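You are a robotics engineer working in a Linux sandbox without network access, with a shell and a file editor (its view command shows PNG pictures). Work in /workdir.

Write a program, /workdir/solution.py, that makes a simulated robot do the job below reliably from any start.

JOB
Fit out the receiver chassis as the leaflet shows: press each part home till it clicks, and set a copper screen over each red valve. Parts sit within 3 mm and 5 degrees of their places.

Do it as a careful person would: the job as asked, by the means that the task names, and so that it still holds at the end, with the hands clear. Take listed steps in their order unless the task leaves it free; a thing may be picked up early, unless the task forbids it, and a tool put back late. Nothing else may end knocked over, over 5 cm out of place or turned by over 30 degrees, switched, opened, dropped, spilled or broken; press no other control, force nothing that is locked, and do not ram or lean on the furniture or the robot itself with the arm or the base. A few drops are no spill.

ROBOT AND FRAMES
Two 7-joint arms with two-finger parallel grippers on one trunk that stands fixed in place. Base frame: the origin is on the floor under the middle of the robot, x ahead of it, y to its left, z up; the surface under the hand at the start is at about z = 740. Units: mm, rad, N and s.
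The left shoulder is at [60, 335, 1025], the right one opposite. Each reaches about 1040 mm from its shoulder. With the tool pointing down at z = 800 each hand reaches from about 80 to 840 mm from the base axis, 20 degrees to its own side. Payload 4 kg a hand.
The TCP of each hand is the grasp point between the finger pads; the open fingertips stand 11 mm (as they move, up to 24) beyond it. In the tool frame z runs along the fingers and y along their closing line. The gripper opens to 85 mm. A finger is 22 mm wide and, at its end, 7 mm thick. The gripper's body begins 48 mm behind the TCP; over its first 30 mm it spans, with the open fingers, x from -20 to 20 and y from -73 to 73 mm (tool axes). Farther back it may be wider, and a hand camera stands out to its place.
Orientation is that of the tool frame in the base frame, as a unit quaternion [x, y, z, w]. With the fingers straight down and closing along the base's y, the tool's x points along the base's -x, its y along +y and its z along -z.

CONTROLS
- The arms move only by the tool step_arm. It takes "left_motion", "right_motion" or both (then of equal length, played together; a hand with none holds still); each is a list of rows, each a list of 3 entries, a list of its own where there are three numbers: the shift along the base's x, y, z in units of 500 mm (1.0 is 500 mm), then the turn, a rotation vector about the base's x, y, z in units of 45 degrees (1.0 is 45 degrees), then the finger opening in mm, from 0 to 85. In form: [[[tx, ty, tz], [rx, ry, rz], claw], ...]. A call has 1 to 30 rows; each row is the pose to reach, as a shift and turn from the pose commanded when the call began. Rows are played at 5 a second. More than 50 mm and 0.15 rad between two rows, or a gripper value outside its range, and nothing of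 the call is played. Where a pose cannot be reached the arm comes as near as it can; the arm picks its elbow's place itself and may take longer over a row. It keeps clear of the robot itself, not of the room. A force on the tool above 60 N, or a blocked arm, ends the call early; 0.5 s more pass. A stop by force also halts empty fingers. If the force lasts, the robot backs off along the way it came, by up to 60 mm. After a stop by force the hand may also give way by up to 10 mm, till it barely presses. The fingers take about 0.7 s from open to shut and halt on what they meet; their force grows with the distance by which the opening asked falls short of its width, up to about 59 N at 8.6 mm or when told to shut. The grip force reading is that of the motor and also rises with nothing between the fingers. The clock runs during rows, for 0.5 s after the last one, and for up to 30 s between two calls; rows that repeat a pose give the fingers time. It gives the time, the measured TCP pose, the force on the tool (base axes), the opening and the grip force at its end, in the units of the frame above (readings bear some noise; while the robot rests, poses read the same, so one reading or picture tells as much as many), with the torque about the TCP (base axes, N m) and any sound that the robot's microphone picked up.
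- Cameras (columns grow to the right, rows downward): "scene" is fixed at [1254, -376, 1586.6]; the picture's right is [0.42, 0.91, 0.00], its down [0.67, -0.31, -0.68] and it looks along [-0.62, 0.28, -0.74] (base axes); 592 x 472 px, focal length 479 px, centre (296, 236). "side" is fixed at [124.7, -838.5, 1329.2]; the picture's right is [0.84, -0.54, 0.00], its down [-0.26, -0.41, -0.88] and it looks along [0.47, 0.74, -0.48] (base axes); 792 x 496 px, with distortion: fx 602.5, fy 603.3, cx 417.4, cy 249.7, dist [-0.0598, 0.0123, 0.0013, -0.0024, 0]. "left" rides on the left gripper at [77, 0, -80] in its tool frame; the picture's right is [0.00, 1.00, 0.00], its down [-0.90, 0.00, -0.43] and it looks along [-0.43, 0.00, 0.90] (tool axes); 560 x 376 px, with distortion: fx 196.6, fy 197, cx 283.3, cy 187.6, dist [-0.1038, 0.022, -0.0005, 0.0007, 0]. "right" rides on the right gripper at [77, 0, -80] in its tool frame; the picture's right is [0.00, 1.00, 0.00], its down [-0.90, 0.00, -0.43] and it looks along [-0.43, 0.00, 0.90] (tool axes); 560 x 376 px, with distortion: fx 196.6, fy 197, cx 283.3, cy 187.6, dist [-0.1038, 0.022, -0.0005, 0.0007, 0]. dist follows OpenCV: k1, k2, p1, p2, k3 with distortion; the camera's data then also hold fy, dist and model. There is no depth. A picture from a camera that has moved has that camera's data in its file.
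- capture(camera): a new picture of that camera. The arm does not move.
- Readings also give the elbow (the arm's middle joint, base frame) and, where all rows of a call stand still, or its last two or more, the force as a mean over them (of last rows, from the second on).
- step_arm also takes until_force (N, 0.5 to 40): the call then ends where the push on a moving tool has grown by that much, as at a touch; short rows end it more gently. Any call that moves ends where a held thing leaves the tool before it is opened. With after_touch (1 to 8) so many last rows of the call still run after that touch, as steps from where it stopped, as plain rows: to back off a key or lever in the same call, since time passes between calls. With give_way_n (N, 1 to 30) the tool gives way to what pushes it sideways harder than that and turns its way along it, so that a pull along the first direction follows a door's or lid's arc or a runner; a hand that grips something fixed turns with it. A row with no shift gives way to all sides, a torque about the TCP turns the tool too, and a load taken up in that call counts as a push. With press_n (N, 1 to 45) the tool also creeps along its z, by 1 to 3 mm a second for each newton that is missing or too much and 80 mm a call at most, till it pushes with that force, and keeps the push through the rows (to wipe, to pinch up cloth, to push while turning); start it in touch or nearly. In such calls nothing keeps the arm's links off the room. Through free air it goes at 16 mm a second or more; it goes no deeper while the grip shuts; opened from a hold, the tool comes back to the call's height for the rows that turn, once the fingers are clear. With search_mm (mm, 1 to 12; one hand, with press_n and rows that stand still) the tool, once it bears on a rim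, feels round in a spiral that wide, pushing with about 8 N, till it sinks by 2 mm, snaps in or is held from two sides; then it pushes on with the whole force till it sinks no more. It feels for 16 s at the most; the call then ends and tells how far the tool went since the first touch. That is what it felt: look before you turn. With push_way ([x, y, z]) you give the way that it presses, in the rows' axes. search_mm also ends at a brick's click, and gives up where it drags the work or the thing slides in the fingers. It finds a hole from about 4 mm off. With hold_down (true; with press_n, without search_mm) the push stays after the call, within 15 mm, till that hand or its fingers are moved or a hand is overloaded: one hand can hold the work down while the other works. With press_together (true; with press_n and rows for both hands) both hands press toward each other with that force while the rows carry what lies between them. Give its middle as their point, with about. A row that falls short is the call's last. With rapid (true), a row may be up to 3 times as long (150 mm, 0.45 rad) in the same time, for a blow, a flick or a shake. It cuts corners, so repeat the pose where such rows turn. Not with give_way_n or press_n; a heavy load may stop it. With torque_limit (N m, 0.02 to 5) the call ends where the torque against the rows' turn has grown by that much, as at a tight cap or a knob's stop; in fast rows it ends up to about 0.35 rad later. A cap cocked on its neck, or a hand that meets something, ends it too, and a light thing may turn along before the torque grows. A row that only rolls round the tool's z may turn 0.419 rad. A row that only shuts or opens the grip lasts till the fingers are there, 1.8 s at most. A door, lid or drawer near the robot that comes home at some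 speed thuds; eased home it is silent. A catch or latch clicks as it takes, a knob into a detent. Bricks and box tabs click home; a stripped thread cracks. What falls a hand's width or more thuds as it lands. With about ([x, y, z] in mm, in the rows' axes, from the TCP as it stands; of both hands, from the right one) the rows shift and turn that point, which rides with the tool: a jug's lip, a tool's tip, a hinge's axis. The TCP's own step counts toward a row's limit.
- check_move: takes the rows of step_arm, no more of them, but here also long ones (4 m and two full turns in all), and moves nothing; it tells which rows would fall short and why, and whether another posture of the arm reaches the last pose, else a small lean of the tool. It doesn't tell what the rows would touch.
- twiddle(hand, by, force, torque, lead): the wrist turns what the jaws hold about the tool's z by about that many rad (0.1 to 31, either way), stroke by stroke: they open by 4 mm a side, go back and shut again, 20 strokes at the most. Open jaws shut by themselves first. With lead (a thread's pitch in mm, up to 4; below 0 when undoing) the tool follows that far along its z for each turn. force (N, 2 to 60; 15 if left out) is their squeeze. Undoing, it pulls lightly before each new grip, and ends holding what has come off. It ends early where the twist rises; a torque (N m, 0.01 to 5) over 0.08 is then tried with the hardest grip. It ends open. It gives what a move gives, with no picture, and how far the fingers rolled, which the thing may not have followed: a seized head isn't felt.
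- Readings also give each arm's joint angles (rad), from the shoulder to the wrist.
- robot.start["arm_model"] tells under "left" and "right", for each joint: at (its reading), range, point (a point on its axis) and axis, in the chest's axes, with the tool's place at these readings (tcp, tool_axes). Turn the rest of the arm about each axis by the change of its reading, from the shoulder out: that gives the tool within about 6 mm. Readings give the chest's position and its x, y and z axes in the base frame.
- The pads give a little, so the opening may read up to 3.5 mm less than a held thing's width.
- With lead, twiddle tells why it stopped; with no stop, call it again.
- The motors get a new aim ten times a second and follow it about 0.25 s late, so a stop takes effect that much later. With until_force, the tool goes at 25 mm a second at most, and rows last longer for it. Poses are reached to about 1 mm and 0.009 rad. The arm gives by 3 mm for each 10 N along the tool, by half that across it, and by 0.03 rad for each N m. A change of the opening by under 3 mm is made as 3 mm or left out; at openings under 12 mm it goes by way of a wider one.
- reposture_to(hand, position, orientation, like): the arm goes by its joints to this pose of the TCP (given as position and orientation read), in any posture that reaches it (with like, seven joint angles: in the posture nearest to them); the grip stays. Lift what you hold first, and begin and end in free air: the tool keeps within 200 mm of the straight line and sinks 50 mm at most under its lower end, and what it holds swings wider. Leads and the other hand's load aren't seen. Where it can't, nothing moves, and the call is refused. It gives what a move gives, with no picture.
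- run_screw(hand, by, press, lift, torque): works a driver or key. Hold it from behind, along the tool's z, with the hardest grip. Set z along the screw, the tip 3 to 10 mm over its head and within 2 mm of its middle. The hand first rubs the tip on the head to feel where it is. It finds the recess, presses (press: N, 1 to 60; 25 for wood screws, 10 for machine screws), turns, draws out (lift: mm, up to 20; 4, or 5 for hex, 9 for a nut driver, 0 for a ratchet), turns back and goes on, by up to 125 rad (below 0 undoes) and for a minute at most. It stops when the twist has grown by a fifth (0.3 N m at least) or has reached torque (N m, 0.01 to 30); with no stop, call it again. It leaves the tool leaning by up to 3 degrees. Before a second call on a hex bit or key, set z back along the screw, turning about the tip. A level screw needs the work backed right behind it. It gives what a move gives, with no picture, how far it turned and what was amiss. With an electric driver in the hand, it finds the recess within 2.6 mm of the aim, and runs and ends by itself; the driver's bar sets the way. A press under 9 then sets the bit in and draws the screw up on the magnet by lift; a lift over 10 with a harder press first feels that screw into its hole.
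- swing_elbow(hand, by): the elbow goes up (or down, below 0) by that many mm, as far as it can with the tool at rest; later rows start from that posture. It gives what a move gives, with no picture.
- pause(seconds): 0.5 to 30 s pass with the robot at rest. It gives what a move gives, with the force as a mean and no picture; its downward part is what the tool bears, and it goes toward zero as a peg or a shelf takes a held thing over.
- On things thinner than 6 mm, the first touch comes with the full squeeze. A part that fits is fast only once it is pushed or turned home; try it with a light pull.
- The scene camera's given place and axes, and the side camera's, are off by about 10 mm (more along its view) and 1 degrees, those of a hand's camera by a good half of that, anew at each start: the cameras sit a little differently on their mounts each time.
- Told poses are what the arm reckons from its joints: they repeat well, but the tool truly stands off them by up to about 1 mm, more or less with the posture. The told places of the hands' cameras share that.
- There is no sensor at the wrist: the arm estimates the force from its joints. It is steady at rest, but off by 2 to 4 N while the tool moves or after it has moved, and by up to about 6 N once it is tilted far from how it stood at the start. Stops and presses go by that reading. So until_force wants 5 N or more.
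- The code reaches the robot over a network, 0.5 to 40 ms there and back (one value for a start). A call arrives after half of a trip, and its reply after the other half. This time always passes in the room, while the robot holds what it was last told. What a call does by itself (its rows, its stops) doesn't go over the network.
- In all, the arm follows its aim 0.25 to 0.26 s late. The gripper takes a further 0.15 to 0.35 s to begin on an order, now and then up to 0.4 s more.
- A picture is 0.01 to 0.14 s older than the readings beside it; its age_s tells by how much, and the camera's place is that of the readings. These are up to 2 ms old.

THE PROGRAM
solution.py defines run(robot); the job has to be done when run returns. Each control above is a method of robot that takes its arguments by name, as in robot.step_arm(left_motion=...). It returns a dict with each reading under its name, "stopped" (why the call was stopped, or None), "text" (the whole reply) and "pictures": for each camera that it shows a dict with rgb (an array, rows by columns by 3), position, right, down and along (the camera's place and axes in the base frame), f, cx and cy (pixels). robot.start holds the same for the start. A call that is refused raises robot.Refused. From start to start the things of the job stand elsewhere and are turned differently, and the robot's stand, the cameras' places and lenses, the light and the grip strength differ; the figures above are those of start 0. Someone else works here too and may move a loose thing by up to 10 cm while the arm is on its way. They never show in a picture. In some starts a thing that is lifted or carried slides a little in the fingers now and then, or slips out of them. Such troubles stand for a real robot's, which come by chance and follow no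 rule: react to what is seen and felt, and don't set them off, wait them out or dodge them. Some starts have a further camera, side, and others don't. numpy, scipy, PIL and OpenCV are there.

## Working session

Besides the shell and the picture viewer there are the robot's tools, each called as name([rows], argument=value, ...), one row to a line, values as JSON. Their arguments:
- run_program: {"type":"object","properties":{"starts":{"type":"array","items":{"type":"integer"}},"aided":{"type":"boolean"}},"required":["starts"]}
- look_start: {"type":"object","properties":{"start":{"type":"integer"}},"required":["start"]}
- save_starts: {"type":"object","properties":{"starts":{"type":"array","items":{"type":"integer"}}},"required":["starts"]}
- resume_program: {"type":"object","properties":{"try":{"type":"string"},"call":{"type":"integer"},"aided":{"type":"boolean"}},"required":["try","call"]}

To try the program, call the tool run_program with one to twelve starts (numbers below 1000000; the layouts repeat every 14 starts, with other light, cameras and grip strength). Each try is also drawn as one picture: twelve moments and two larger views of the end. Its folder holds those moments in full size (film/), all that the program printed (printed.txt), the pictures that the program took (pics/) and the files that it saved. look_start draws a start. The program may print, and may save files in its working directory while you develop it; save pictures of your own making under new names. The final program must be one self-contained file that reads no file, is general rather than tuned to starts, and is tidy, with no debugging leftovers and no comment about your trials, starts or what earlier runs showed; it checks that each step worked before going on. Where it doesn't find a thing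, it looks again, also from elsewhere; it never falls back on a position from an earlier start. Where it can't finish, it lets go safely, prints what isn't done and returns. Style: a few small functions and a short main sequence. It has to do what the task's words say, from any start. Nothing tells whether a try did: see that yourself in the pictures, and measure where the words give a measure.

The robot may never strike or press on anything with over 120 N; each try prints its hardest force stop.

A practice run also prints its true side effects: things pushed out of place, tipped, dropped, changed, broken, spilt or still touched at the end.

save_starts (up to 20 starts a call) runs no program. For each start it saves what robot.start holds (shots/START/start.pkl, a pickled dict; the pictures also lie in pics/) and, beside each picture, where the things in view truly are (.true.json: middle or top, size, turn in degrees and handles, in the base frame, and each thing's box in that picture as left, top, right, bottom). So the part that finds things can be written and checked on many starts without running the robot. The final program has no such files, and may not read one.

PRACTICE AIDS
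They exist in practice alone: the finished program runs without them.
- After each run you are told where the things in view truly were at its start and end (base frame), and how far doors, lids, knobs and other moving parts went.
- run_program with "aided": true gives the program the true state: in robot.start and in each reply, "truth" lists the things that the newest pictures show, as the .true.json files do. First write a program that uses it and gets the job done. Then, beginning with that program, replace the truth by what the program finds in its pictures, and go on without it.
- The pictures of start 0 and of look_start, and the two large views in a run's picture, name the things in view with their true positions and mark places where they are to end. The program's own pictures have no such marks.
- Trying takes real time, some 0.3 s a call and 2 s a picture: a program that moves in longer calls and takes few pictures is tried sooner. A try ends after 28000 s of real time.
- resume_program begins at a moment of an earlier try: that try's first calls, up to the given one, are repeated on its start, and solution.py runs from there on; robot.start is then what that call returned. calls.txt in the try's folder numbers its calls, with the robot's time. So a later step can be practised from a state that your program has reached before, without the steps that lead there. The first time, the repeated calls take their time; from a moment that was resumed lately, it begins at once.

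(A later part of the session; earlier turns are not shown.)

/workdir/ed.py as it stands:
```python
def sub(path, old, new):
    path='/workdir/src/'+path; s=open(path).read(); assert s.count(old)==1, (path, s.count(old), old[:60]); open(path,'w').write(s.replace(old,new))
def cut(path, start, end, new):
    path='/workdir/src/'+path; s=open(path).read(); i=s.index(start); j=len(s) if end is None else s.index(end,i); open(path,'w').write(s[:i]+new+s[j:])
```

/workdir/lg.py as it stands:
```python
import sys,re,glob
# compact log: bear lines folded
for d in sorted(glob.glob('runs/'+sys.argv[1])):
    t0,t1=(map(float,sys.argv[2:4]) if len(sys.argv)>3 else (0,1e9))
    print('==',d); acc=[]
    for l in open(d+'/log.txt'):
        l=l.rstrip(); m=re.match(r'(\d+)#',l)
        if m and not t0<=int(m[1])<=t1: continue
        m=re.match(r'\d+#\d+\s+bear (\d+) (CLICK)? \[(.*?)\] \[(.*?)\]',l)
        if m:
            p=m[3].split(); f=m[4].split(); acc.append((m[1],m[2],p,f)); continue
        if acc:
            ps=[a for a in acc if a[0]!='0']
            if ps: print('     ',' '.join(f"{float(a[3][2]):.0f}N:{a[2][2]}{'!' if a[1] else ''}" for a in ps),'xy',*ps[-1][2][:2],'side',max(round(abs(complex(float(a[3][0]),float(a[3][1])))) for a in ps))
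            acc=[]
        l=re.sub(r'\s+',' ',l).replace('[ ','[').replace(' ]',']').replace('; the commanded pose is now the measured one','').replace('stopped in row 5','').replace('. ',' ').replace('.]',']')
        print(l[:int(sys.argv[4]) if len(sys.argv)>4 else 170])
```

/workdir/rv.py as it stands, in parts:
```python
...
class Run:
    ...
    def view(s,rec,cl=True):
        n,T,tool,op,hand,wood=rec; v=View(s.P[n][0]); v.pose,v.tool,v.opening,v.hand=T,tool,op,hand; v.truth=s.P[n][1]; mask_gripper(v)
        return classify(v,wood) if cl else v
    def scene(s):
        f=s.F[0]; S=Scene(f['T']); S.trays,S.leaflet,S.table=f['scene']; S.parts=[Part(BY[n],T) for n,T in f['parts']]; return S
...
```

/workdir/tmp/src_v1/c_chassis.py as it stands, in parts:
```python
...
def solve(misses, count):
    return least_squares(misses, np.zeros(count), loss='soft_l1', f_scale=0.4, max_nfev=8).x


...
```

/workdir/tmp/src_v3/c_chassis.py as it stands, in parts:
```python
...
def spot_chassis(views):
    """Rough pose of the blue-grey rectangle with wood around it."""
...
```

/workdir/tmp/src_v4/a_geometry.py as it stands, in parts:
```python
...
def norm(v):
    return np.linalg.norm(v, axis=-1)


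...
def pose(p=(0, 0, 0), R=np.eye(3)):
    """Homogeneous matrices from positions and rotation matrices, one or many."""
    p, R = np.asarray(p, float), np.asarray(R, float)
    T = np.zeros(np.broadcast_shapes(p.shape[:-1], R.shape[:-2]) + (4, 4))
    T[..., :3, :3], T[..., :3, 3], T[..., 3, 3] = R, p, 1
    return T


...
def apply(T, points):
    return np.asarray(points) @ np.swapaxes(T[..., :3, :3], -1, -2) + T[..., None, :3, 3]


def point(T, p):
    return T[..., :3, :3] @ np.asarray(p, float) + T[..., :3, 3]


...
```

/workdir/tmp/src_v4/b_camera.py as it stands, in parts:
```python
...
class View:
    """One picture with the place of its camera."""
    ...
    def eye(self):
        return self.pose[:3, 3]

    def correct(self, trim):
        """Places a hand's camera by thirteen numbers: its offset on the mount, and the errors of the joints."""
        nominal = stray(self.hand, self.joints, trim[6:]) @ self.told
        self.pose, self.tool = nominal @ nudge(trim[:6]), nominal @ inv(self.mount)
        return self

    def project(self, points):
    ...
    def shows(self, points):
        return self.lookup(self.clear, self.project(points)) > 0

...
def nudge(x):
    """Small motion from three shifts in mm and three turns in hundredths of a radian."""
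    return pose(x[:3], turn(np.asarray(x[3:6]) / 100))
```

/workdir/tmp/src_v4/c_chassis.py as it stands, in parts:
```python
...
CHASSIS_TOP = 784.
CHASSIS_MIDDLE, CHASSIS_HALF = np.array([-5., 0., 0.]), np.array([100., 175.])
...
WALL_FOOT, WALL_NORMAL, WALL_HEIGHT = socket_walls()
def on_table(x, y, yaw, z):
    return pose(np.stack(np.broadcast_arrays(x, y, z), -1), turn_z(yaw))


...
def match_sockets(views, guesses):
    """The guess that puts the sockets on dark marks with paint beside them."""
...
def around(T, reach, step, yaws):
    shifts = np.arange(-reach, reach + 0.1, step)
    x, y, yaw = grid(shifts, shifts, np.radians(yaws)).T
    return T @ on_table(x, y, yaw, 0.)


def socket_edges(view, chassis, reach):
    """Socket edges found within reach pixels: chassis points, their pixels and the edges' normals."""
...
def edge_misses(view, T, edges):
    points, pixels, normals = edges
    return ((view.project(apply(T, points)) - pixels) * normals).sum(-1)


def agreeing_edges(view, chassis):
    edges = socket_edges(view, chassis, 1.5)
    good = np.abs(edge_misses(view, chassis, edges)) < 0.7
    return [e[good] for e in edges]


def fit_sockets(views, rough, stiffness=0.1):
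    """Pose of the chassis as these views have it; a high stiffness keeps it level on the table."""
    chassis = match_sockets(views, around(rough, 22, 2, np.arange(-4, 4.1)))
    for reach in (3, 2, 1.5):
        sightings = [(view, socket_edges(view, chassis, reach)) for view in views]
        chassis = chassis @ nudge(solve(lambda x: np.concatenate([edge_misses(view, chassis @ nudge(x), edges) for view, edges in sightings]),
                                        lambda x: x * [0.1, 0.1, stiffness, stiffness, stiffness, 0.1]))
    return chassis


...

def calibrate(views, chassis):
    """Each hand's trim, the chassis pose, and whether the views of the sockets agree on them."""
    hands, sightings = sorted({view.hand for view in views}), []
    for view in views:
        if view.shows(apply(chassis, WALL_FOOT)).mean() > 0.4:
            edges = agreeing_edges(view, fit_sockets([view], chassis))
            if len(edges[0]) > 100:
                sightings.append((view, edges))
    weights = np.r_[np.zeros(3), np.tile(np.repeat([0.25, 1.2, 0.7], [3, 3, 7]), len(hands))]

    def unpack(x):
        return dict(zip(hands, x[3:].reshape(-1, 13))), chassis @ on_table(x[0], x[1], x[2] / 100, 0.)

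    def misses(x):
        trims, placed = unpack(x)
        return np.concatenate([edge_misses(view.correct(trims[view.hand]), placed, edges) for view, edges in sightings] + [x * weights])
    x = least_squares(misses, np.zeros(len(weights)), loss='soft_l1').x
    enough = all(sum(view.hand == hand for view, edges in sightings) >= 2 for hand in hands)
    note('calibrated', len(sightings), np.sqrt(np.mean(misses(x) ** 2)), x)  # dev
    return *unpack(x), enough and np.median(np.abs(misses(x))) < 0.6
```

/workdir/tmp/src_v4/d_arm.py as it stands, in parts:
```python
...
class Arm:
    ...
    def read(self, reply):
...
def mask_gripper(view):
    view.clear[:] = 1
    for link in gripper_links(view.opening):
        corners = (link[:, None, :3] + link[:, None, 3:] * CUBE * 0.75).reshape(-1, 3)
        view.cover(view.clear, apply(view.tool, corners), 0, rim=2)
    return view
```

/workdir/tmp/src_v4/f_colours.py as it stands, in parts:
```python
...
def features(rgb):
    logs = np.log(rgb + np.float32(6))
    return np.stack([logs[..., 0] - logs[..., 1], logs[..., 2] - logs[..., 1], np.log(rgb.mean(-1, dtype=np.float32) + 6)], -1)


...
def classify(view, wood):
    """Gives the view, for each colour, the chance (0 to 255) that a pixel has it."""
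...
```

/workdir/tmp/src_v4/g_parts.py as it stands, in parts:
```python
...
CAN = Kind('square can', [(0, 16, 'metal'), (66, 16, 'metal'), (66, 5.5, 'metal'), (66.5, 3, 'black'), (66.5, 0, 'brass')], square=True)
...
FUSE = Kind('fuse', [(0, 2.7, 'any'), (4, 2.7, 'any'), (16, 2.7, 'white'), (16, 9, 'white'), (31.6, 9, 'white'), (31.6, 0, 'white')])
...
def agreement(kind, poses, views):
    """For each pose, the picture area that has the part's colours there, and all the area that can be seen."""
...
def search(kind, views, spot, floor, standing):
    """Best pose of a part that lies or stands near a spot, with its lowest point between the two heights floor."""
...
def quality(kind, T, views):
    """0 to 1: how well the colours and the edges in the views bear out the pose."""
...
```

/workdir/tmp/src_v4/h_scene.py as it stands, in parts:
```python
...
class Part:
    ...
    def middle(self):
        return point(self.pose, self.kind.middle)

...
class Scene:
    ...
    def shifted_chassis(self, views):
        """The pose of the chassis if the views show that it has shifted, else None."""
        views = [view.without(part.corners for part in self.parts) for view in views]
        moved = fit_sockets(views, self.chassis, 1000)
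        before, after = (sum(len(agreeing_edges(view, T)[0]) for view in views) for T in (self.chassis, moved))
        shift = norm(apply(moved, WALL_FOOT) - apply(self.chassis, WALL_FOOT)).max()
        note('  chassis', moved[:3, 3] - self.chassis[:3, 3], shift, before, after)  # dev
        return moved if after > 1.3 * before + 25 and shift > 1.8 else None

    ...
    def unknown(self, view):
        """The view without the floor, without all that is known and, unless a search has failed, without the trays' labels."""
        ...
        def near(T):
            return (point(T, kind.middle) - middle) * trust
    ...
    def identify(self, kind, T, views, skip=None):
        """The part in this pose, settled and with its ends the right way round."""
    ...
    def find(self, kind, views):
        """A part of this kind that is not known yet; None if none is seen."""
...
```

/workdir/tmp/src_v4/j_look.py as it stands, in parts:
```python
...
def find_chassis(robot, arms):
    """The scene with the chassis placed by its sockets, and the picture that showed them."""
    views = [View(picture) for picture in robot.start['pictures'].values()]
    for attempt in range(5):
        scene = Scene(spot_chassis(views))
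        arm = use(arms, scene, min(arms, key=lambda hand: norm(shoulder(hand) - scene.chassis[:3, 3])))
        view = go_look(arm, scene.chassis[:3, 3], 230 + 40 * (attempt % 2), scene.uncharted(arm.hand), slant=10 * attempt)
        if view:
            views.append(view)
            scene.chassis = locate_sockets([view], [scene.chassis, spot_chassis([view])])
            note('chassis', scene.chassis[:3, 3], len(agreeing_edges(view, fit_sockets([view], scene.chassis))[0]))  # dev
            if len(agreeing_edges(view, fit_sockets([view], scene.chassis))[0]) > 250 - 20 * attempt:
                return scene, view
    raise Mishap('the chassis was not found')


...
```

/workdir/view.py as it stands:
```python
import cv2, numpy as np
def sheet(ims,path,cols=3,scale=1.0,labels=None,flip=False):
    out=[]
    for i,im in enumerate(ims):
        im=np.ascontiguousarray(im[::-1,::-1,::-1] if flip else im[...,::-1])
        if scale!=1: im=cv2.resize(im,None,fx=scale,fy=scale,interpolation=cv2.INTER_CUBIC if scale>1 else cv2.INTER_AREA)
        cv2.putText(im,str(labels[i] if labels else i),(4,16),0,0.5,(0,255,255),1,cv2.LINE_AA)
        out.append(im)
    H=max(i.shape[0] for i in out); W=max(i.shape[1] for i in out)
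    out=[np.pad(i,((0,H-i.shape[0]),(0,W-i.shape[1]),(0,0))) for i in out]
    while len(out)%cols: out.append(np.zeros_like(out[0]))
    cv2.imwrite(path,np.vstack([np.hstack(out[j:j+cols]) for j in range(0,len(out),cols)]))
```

View /workdir/tmp/a.png

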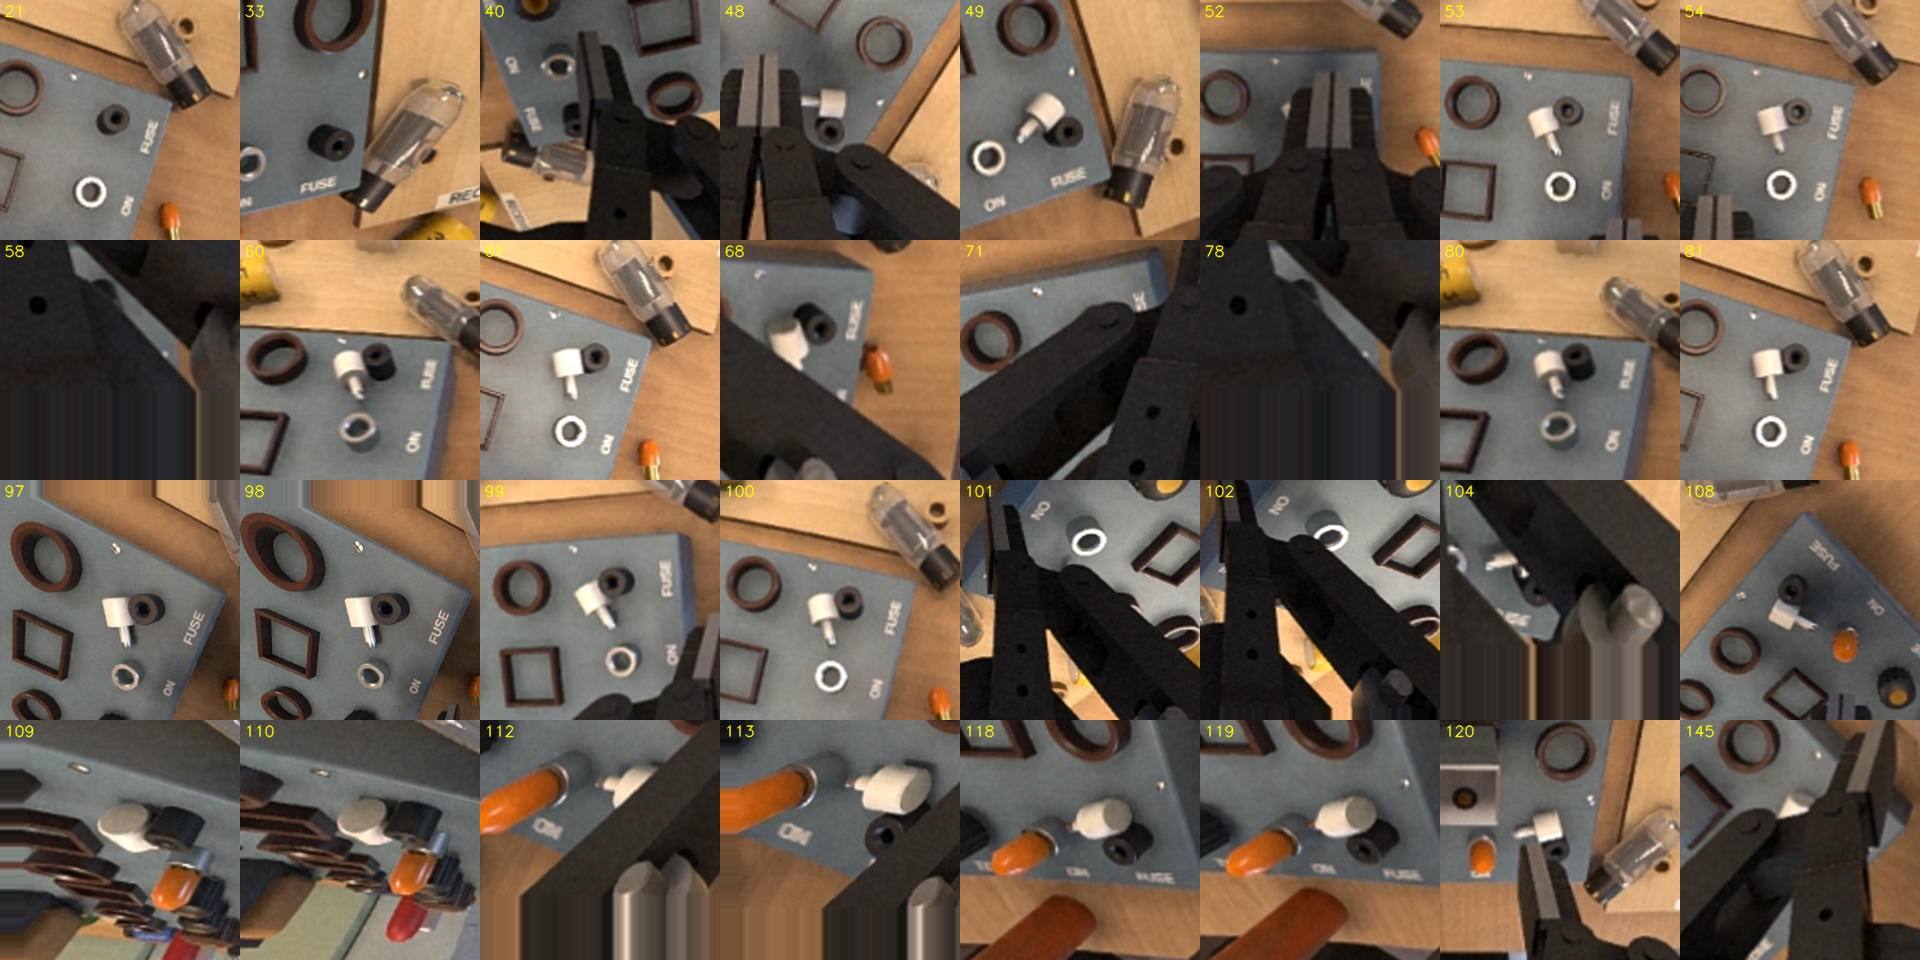

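```bash
cd /workdir && export OMP_NUM_THREADS=1 OPENBLAS_NUM_THREADS=1 && grep -h calibrated runs/*/log.txt | python -c "
import sys,re
for l in sys.stdin:
    x=[float(a) for a in re.search(r'\[(.*?)(\]|$)',l)[1].split()]; print(l.split()[2:4],x[3:9],x[16:22])
" | tail -24; head -3 runs/019_start138/log.txt; cat > t34.py <<'E'
from rv import *
import time
R=Run('019_start138'); f=R.F[0]; C=f['T']; V=[]
for r,j in zip(f['views'],f['joints']):
    v=View(R.P[r[0]][0]); v.hand,v.joints,v.opening=r[4],j,r[3]
    v.mount=inv(r[2])@r[1]; v.true=r[1]
    tr=f['trims'][v.hand]; v.mount=inv(r[2])@r[1]@inv(nudge(tr[:6])); V.append(mask_gripper(v.correct(np.zeros(13))))
if __name__=='__main__':
  for v in V:
    s=v.shows(apply(C,WALL_FOOT)).mean()
    if s>.4:
        t=time.time(); T=fit_sockets([v],C); print(v.number,round(s,2),round(norm(v.eye-C[:3,3])),len(agreeing_edges(v,T)[0]),(inv(v.pose)@T)[:3,3]-(inv(v.true)@C)[:3,3],round(time.time()-t,2))
E
python t34.py
```

```text
16#7 chassis [430.5 593.5 784. ] 57
22#9 chassis [421.3 558.8 784. ] 110
28#11 chassis [423.4 556.7 784. ] 92
3 0.88 271 359 [ 0.  -0.1  0.1] 0.22
4 1.0 213 69 [ 14.9  10.6 -22.7] 0.21
5 0.78 222 69 [  3.7   9.5 -19.4] 0.25
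10 0.78 344 27 [  0.   12.2 -28.8] 0.21
13 1.0 240 165 [  2.5   4.2 -13.3] 0.24
14 0.9 246 86 [  4.2  11.5 -17.3] 0.31
15 0.83 249 76 [  5.8  13.7 -22.2] 0.22
16 0.48 290 42 [ -4.7 -18.7 -22.5] 0.21
21 0.68 233 198 [ 0.1  0.1 -4. ] 0.22
22 0.77 291 39 [-14.6  -0.2 -18.4] 0.28
25 0.57 417 23 [ -1.4 -10.3 -25.6] 0.27
26 0.44 459 23 [ 28.1  12.3 -24. ] 0.2
27 0.96 235 73 [ -2.   14.4 -24.1] 0.21Traceback (most recent call last):
  File "<string>", line 4, in <module>
    x=[float(a) for a in re.search(r'\[(.*?)(\]|$)',l)[1].split()]; print(l.split()[2:4],x[3:9],x[16:22])
                         ~~~~~~~~~~~~~~~~~~~~~~~~~~~~~^^^
TypeError: 'NoneType' object is not subscriptable
```

```bash
cd /workdir && export OMP_NUM_THREADS=1 OPENBLAS_NUM_THREADS=1 && grep -n "fit_sockets\|locate_sockets" src/*.py && python - <<'E'
from ed import *
cut('c_chassis.py','def fit_sockets','def calibrate','''def near(rough):
    return around(rough, 22, 2, np.arange(-4, 4.1))


def at_depths(view, guesses):
    """The guesses, also nearer and farther: until it is calibrated, a camera may be well off along its view."""
    return (pose(np.outer(np.arange(-28, 29, 14), view.pose[:3, 2]))[:, None] @ guesses).reshape(-1, 4, 4)


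def fit_sockets(views, guesses, stiffness=0.1):
    """Pose of the chassis as these views have it; a high stiffness keeps it level on the table."""
    chassis = match_sockets(views, guesses)
    for reach in (3, 2, 1.5):
        sightings = [(view, socket_edges(view, chassis, reach)) for view in views]
        chassis = chassis @ nudge(solve(lambda x: np.concatenate([edge_misses(view, chassis @ nudge(x), edges) for view, edges in sightings]),
                                        lambda x: x * [0.1, 0.1, stiffness, stiffness, stiffness, 0.1]))
    return chassis


def sight_sockets(view, rough):
    """The socket edges in a view whose camera is not calibrated yet."""
    return agreeing_edges(view, fit_sockets([view], at_depths(view, near(rough))))


def locate_sockets(view, roughs):
    """The best pose of the chassis near any of the rough ones, either way round."""
    flips = np.eye(4), pose(2 * CHASSIS_MIDDLE, HALF_TURN)
    guesses = np.concatenate([around(T @ flip, 42, 3, np.arange(-9, 10, 1.5)) for T in roughs for flip in flips])
    best, along = match_sockets([view], at_depths(view, guesses)), view.pose[:3, 2]
    return pose(along * (CHASSIS_TOP - best[2, 3]) / along[2]) @ best


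''')
sub('c_chassis.py','edges = agreeing_edges(view, fit_sockets([view], chassis))','edges = sight_sockets(view, chassis)')
sub('h_scene.py','fit_sockets(views, self.chassis, 1000)','fit_sockets(views, near(self.chassis), 1000)')
sub('j_look.py','locate_sockets([view], [','locate_sockets(view, [')
sub('j_look.py',"len(agreeing_edges(view, fit_sockets([view], scene.chassis))[0]))  # dev","len(sight_sockets(view, scene.chassis)[0]))  # dev")
sub('j_look.py',"if len(agreeing_edges(view, fit_sockets([view], scene.chassis))[0]) >","if len(sight_sockets(view, scene.chassis)[0]) >")
E
sed -i 's/\bnear(rough)/close_to(rough)/; s/fit_sockets(views, near(self.chassis)/fit_sockets(views, close_to(self.chassis)/' src/c_chassis.py src/h_scene.py; grep -n "close_to" src/*.py
cat > t35.py <<'E'
from t34 import *
for n in range(4):
    v=View(R.P[n][0]); v.hand='left'; v.opening=85; v.tool=v.told@inv(V[0].mount); mask_gripper(v); t=time.time()
    T=locate_sockets(v,[C@on_table(20,-25,.05,0.),spot_chassis([v])]); print(n,T[:3,3]-C[:3,3],len(sight_sockets(v,T)[0]),round(time.time()-t,1))
print([len(sight_sockets(v,C)[0]) for v in V if v.shows(apply(C,WALL_FOOT)).mean()>.4])
t=time.time(); tr,T,ok=calibrate(V,C); print(tr,T[:3,3],ok,time.time()-t)
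E
python t35.py
```

```text
src/c_chassis.py:82:def fit_sockets(views, rough, stiffness=0.1):
src/c_chassis.py:92:def locate_sockets(views, roughs):
src/c_chassis.py:103:            edges = agreeing_edges(view, fit_sockets([view], chassis))
src/h_scene.py:183:        moved = fit_sockets(views, self.chassis, 1000)
src/j_look.py:58:            scene.chassis = locate_sockets([view], [scene.chassis, spot_chassis([view])])
src/j_look.py:59:            note('chassis', scene.chassis[:3, 3], len(agreeing_edges(view, fit_sockets([view], scene.chassis))[0]))  # dev
src/j_look.py:60:            if len(agreeing_edges(view, fit_sockets([view], scene.chassis))[0]) > 250 - 20 * attempt:
src/x_collect.py:45:            G,sc=match_sockets(v,around(chassis,20,2,[-2,-1,0,1,2])); F,e=fit_sockets(v,G); S.append((v,e)); print('  ',round(sc,1),len(e[0]),end='')
src/c_chassis.py:82:def close_to(rough):
src/c_chassis.py:103:    return agreeing_edges(view, fit_sockets([view], at_depths(view, close_to(rough))))
src/h_scene.py:183:        moved = fit_sockets(views, close_to(self.chassis), 1000)
0 [-6.5 -1.2  0. ] 348 17.3
1 [-6.5 -1.2  0. ] 373 13.1
2 [-6.5 -1.2  0. ] 354 12.6
3 [-6.5 -1.2  0. ] 359 12.3
[359, 412, 325, 346, 413, 363, 377, 169, 259, 265, 231, 208, 393]
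{'left': array([  4.2,  -4. , -21.5,  -0.8,   1. ,  -0.7,   0. ,  -0.1,   0.7,  -0.2,   0.7,   0.3,  -0.1])} [419.2 560.  784. ] True 17.981348037719727
```

```bash
cd /workdir && export OMP_NUM_THREADS=1 OPENBLAS_NUM_THREADS=1 && python lg.py 019_start127 505 660 150 | grep -v "bear\|chassis" | head -12; cat > t36.py <<'E'
from rv import *
R=Run('019_start138'); S=R.scene(); f=[f for f in R.F if f['tag']=='again' and 350<f['t']<354][0]; V=[R.view(r) for r in f['views']]
S.parts=[p for p in S.parts if p.kind is not FUSE]
print([round(S.find(FUSE,V).fit,2) for i in range(25)])
R=Run('019_start127'); S=R.scene(); c=np.array([566.5,-169,764]); ims=[];lab=[]
for n,(p,t) in enumerate(R.P):
    v=View(p)
    if norm(v.eye-c)<420 and v.shows(c[None])[0] and n>38:
        u=v.project(c); w=int(150*197/norm(v.eye-c))|1
        ims.append(cv2.resize(cv2.getRectSubPix(v.rgb,(w,w),tuple(map(float,u))),(200,200),interpolation=cv2.INTER_CUBIC)); lab.append(str(n))
sheet(ims[:30],'tmp/a.png',10,labels=lab)
E
python t36.py; grep -n capture runs/019_start127/calls.txt | sed -n 44,70p | cut -c1-80
```

```text
== runs/019_start127
511#292 close [-0 -0.9 -0.1] 0.00 q 0.77 0.79 | true [0.2 0.3 0.7] tilt 0
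517#295 width 32.0 [-0.4 0.2 0.4] [1.8 2.5 -2.3]
518#296 skim 5 5.79 35.00
523#299 STOP reposture_to stopped (right hand): the held thing left the tool [-0.356, 1.014, -1.009, 1.365, 0.688, 1.077, 0.754] [-0.234, 1.0, -0.951,
523#299 MISHAP the part slipped or met something
530#307 looked 3 missing ['square can']
530#307 square can left fit [627 425.2 781.5] axis [-0 -0 10] angle 0.00 [-0 0 58.7] 0.32
550#315 close [-0.2 -1 -0.2] 0.00 q 0.76 0.72 | true [0.2 0.8 0.7] tilt 0
556#318 width 32.0 [0.1 -0.1 0.6] [-0.1 -0.8 1.4]
557#319 skim 4 42.85 35.00
569#326 down [0.1 -0.3 2] [-0.8 -0.5 1.7] [0.8 0.9 -0.8] 32.0
[np.float64(0.87), np.float64(0.86), np.float64(0.87), np.float64(0.87), np.float64(0.87), np.float64(0.86), np.float64(0.86), np.float64(0.86), np.float64(0.86), np.float64(0.86), np.float64(0.86), np.float64(0.75), np.float64(0.86), np.float64(0.86), np.float64(0.87), np.float64(0.86), np.float64(0.85), np.float64(0.86), np.float64(0.86), np.float64(0.86), np.float64(0.85), np.float64(0.71), np.float64(0.86), np.float64(0.72), np.float64(0.87)]
290:290 509.3 s capture
292:292 510.9 s capture
303:303 527.0 s capture
305:305 528.5 s capture
307:307 530.0 s capture
313:313 547.0 s capture
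315:315 550.1 s capture
335:335 578.2 s capture
337:337 581.9 s capture
339:339 584.7 s capture
341:341 587.2 s capture
343:343 589.5 s capture
345:345 592.3 s capture
347:347 594.8 s capture
349:349 596.9 s capture
354:354 614.4 s capture
356:356 616.2 s capture
358:358 618.9 s capture
360:360 620.7 s capture
362:362 622.7 s capture
364:364 625.7 s capture
366:366 627.9 s capture
376:376 651.0 s capture
378:378 653.9 s capture
401:401 685.6 s capture
405:405 701.8 s capture
407:407 704.2 s capture
```

View /workdir/tmp/a.png

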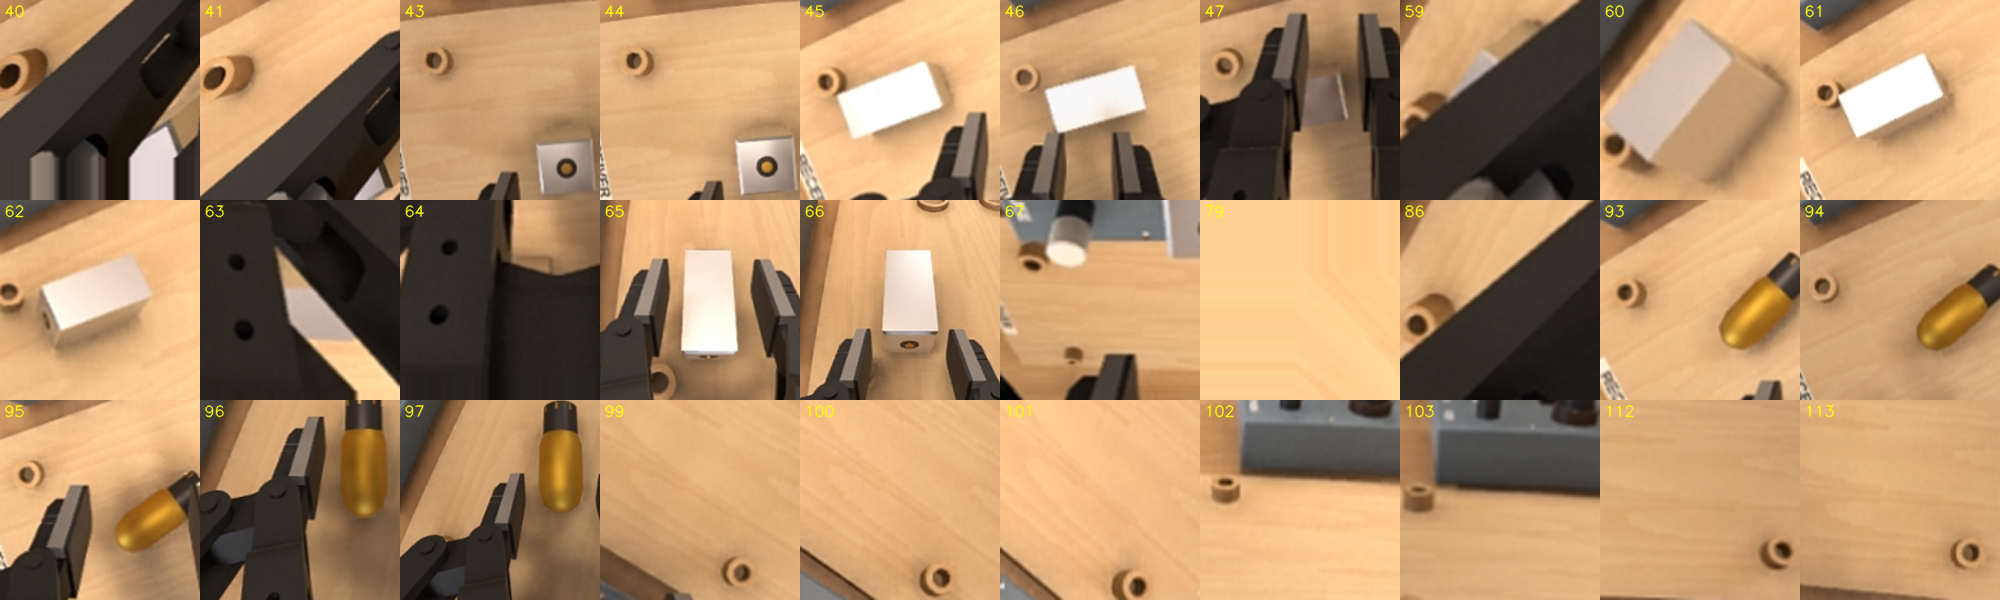

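```bash
cd /workdir && export OMP_NUM_THREADS=1 OPENBLAS_NUM_THREADS=1 && cat > t37.py <<'E'
from rv import *
import h_scene
def approx(R,n,hand,opening=41):
    v=View(R.P[n][0]); f=R.F[0]; r=[r for r in f['views'] if r[4]==hand][0]
    v.pose=v.told@nudge(f['trims'][hand][:6]); v.tool=v.pose@inv(inv(r[2])@r[1]); v.opening,v.hand=opening,hand; v.number=n; v.truth=R.P[n][1]
    return classify(mask_gripper(v),r[5])
if __name__=='__main__':
    R=Run('019_start138'); S=R.scene(); f=[f for f in R.F if f['tag']=='again' and 350<f['t']<354][0]; V=[R.view(r) for r in f['views']]
    S.parts=[p for p in S.parts if p.kind is not FUSE]; spot=np.array([849,494.8,749]); out=[]
    for i in range(80):
        T=search(FUSE,V,spot,(740,740),False); p=S.identify(FUSE,T,V); out.append((round(quality(FUSE,T,V),2),round(p.fit,2),T[:3,2].round(1)))
    print(sorted(out,key=lambda a:a[1])[:8])
    R=Run('019_start127'); S=R.scene(); V=[approx(R,n,'right') for n in (45,46,47)]
    S.parts=[p for p in S.parts if not(p.kind is CAN and p.middle[1]<0)]
    o=h_scene.search
    def s(kind,views,spot,floor,standing):
        T=o(kind,views,spot,floor,standing); p=S.identify(kind,T,V); print('seed',spot,standing,len(views),'->',point(T,kind.middle),T[:3,2]*10,round(quality(kind,T,views),2),p.middle,round(p.fit,2),np.divide(*agreement(kind,p.pose,V)).round(2)); return T
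    h_scene.search=s
    print(S.find(CAN,V)); ims=[]; c0=np.array([566.5,-169,764])
    for v in V:
        u=v.project(c0).astype(int); c=lambda a:cv2.resize(a[max(u[1]-70,0):u[1]+70,max(u[0]-70,0):u[0]+70],(280,280),interpolation=cv2.INTER_NEAREST)
        ims+=[c(np.uint8(v.rgb)),c(np.dstack([v.chances[COLOUR_INDEX['metal']]]*3)),c(np.dstack([S.unknown(v).clear*255]*3))]
        q=v.project(c0+16*UP).astype(int); print(v.rgb[q[1],q[0]],(features(v.rgb[q[1],q[0]])-v.wood).round(2).tolist())
    sheet(ims,'tmp/a.png',3,labels=['']*9)
E
python t37.py
```

```text
[(np.float64(0.45), np.float64(0.35), array([-0.7, -0. ,  0.7])), (np.float64(0.53), np.float64(0.44), array([-0.3,  0.8, -0.6])), (np.float64(0.58), np.float64(0.48), array([ 0.8, -0.4, -0.5])), (np.float64(0.61), np.float64(0.54), array([ 0.7, -0.5, -0.5])), (np.float64(0.72), np.float64(0.59), array([ 0.3, -0.8,  0.5])), (np.float64(0.72), np.float64(0.6), array([ 0.3, -0.8,  0.4])), (np.float64(0.67), np.float64(0.64), array([ 0.8, -0.5, -0.4])), (np.float64(0.59), np.float64(0.68), array([ 0.4, -0.8,  0.5]))]
seed [753.3  60.4 772. ] False 1 -> [726.6  40.6 762.7] [-5.8 -8.  -1.6] 0.25 [726.1  41.  799.8] 0.12 0.17
seed [ 583.3 -174.6  780. ] False 3 -> [ 567.1 -168.7  766.9] [-9.9  1.3  0.7] 0.44 [ 566.7 -169.6  764. ] 0.62 0.48
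seed [728.3  30.4 816. ] False 1 -> [710.4  30.  808.6] [ 5.  -8.5  1.5] 0.19 [709.9  30.5 808.3] 0.22 0.13
seed [ 588.3 -169.6  814.5] True 3 -> [ 567.9 -168.7  783.7] [ 1.2 -0.   9.9] 0.23 [ 571.  -168.3  781.3] 0.23 0.37
seed [ 543.3 -169.6  780. ] False 3 -> [ 566.7 -167.9  767.3] [ 9.8 -1.4 -1. ] 0.39 [ 567.2 -169.6  764. ] 0.63 0.49
seed [ 633.3 -289.6  780. ] False 1 -> [ 650.  -270.8  767.4] [ 4.7  8.8 -0.2] 0.46 [ 649.9 -271.9  764. ] 0.24 0.26
seed [ 563.3 -234.6  780. ] False 2 -> [ 574.3 -186.9  765. ] [ 3.4  9.4 -0.3] 0.29 [ 575.5 -186.7  764. ] 0.26 0.34
seed [ 518.3 -204.6  780. ] False 2 -> [ 561.4 -181.6  765.2] [-9.4  3.5 -0.2] 0.13 [ 563.2 -183.3  764. ] 0.21 0.35
seed [ 638.3 -279.6  814.5] True 2 -> [ 634.3 -292.6  783.9] [0.8 1.  9.9] 0.15 [ 634.2 -291.   781.3] 0.22 0.32
seed [708.3   5.4 850.5] True 1 -> [694.9   1.9 830. ] [-2.7 -1.   9.6] 0.26 [690.4   2.4 826.3] 0.14 0.14
<h_scene.Part object at 0x7fd9e78e92b0>
[255 255 255] [-0.3199999928474426, 0.4399999976158142, 0.5699999928474426]
[249 247 244] [-0.3199999928474426, 0.41999998688697815, 0.5400000214576721]
[68 55 43] [-0.12999999523162842, 0.2199999988079071, -0.8799999952316284]
```

View /workdir/tmp/a.png

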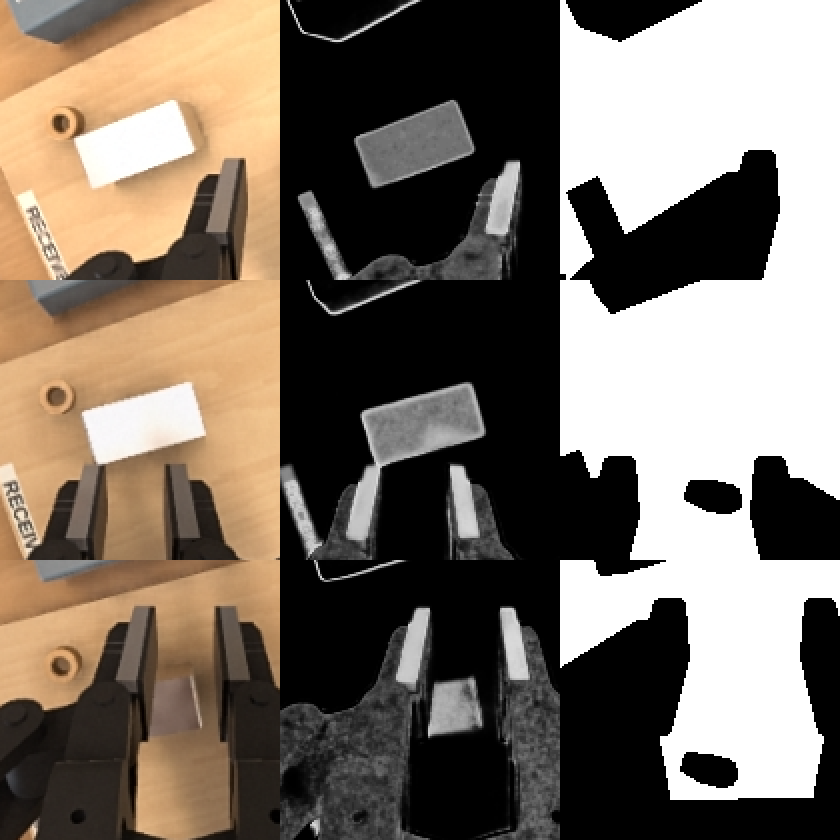

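```bash
cd /workdir && python - <<'E'
import glob,re,collections
import numpy as np
Q=collections.defaultdict(list)
for f in sorted(glob.glob('runs/01[1-39]*/log.txt')):
    L=open(f).read().split('\n'); k=None
    for i,l in enumerate(L):
        m=re.match(r'\d+#\d+ ([a-z ]+) (left|right) (fit|detour)',l)
        if m: k=m[1]
        m=re.search(r'close \[(.*?)\] (\S+) q (\S+) (\S+)(.*)',l)
        if m:
            Q[k].append(float(m[3]))
            if float(m[3])<.56: print(f[5:17],k,re.sub(r'\s+',' ',l),'>>',re.sub(r'\s+',' ',L[i+1])[:50])
for k,q in Q.items(): print(k,len(q),np.percentile(q,[10,25,50]).round(2))
E
```

```text
011_start113 capacitor 207#90 close [1.6 1.1 0.2] 1.00 q 0.52 0.44 | true [-2.1 -0.7 -0. ] tilt 90 >> 212#93 width 29.7 [-0.1 -0. -0.7] [-1.2 0.8 -0.9]
011_start113 capacitor 326#157 close [ 3.5 1. -0. ] 0.00 q 0.50 0.28 | true [-3. -0.3 -7.7] tilt 0 >> 332#160 width 30.1 [ 0. 0.3 -0.3] [-1.5 0.5 -0.8]
011_start113 capacitor 403#193 close [-0.2 -0.3 -0. ] 0.01 q 0.39 0.41 | true [ 0.4 -0.1 0.3] tilt 0 >> 409#196 width 30.1 [ 0.3 0.1 -0.3] [-0.4 1. -0.6]
012_start117 clear valve 411#206 close [-3.9 -0. -0.1] 0.10 q 0.54 0.45 | true [ 2.4 -0. 0.6] tilt 90 >> 417#209 width 30.4 [-0.5 0.4 -0.1] [-0.7 1.4 -0.5]
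012_start118 square can 224#109 close [-2.4 0.5 -0.3] 0.00 q 0.40 0.28 | true [2.2 0.1 0.7] tilt 0 >> 224#109 MISHAP the part is not where it was
012_start120 copper screen 255#132 close [ 0. -0.5 0.1] 0.00 q 0.07 0.21 | true [-15.3 -25.8 0. ] tilt 0 >> 255#132 MISHAP the part is not where it was
013_start122 clear valve 1290#634 close [-0.2 -0.1 -0. ] 0.48 q 0.53 0.61 | true [-0.3 -0.4 -0.4] tilt 90 >> 1297#637 width 30.8 [-0.4 -0.5 1. ] [-0.1 -0.3 -0.
013_start123 fuse 414#196 close [-0.1 1.3 0.2] 4.73 q 0.43 0.60  >> 419#199 width 4.3 [-0.1 -0.7 0.2] [0.7 1.7 2.1]
013_start123 fuse 446#213 close [0.1 0.8 0.3] 5.78 q 0.48 0.62  >> 452#216 width 5.0 [ 0.2 -0.6 0. ] [0.4 1.2 1.6]
013_start123 fuse 498#230 close [1. 0.5 0.2] 1.09 q 0.35 0.58  >> 504#233 width 5.3 [-1. 1. 2.3] [-1.7 0.9 5.3]
013_start123 fuse 787#352 close [-0.2 -2.3 -0. ] 0.78 q 0.46 0.57  >> 793#355 width 4.3 [-0.1 0.8 0.9] [-1.1 2.8 0.8]
013_start123 fuse 824#370 close [-0.5 -0.4 0. ] 0.64 q 0.44 0.42  >> 830#373 width 4.3 [-0.2 0.8 0.9] [-1.9 1.7 3.7]
013_start123 fuse 2166#1043 close [-0.4 -0.1 -0. ] 6.47 q 0.52 0.57  >> 2172#1046 width 5.0 [-0.1 0.2 -0.2] [0.7 0.8 0.5]
013_start123 fuse 2212#1062 close [ 0.4 0.2 -0.8] 5.38 q 0.41 0.43  >> 2219#1065 width 5.9 [-0. -0.1 0.3] [-0.8 0.7 -0.3]
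013_start123 fuse 2258#1081 close [-0.3 -0.1 -0.6] 2.80 q 0.54 0.62  >> 2264#1084 width 5.6 [-0.4 0.6 -0.5] [-0.4 2.5 0.4]
013_start123 fuse 2295#1099 close [-0.1 0.3 -0. ] 1.04 q 0.41 0.38  >> 2301#1102 width 5.9 [-0. 0.3 1. ] [-2.4 1.9 2.9]
013_start123 fuse 2331#1117 close [2. 3.1 8.3] 25.64 q 0.31 0.66  >> 2337#1120 width 5.9 [-0. 0.5 -0.1] [ 0.5 2.1 -0.8]
013_start123 fuse 2385#1134 close [-0.3 -0.9 -0. ] 3.56 q 0.48 0.62  >> 2391#1137 width 5.9 [-0.2 0.3 -0.4] [-0.3 1.9 2.7]
013_start123 fuse 2437#1152 close [-0.1 -0. 0. ] 0.35 q 0.46 0.43  >> 2443#1155 width 5.6 [ 0.1 -0.1 0.5] [-2.2 2.4 1.4]
013_start123 fuse 2480#1170 close [0.8 3.6 8. ] 3.92 q 0.39 0.38  >> 2487#1173 width 5.6 [-0.1 0.7 0.9] [-2.9 2.8 3.7]
019_start128 clear valve 1142#685 close [-0.1 -0.3 -1.2] 1.44 q 0.54 0.65 | true [-0.5 0.7 0.7] tilt 81 >> 1148#688 width 30.0 [ 0.3 -0.2 -0.3] [-3.5 1.5 0.2
019_start138 fuse 366#195 close [0.3 3.1 0. ] 0.00 q 0.30 0.38  >> 372#198 width 16.4 [-0. 0. 0.] [0.7 0.1 0.4]
019_start138 fuse 662#353 close [-0.5 -2. -1.1] 22.40 q 0.39 0.34  >> 668#356 width 6.1 [-0.4 0.1 -0.5] [-0.2 -1.6 0. ]
019_start138 fuse 701#376 close [ 0.7 2.4 -0. ] 0.13 q 0.49 0.51  >> 706#379 width 6.1 [-0.1 -0.2 -0.2] [-0.4 -0.9 1.7]
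019_start138 lamp 731#392 close [-0.8 -0.3 0. ] 0.28 q 0.45 0.35  >> 731#392 MISHAP the part is not where it was
019_start138 lamp 752#404 close [-0.1 -0.1 -0. ] 1.87 q 0.51 0.53  >> 758#407 width 16.0 [-0.5 0.3 -0.3] [-1. -1.1 0.4]
019_start138 fuse 1812#1059 close [-1.7 -0.3 -0. ] 0.36 q 0.51 0.63  >> 1818#1062 width 6.1 [-0.4 0.2 0.4] [-2.2 -2.7 -0.9
019_start138 fuse 1902#1112 close [-2.8 2.6 -2.9] 13.16 q 0.36 0.23  >> 1908#1115 width 5.7 [-0.1 -0.3 -0.4] [-1.4 -0.4 -2
large knob 9 [0.83 0.85 0.87]
small knob 18 [0.87 0.88 0.92]
fuse 30 [0.36 0.42 0.5 ]
lamp 18 [0.61 0.71 0.76]
capacitor 28 [0.61 0.71 0.8 ]
square can 36 [0.66 0.71 0.75]
red valve 19 [0.78 0.8  0.83]
copper screen 20 [0.64 0.72 0.8 ]
green coil 11 [0.74 0.78 0.82]
gold valve 15 [0.61 0.68 0.75]
clear valve 27 [0.55 0.6  0.69]
blue coil 9 [0.83 0.84 0.86]
```

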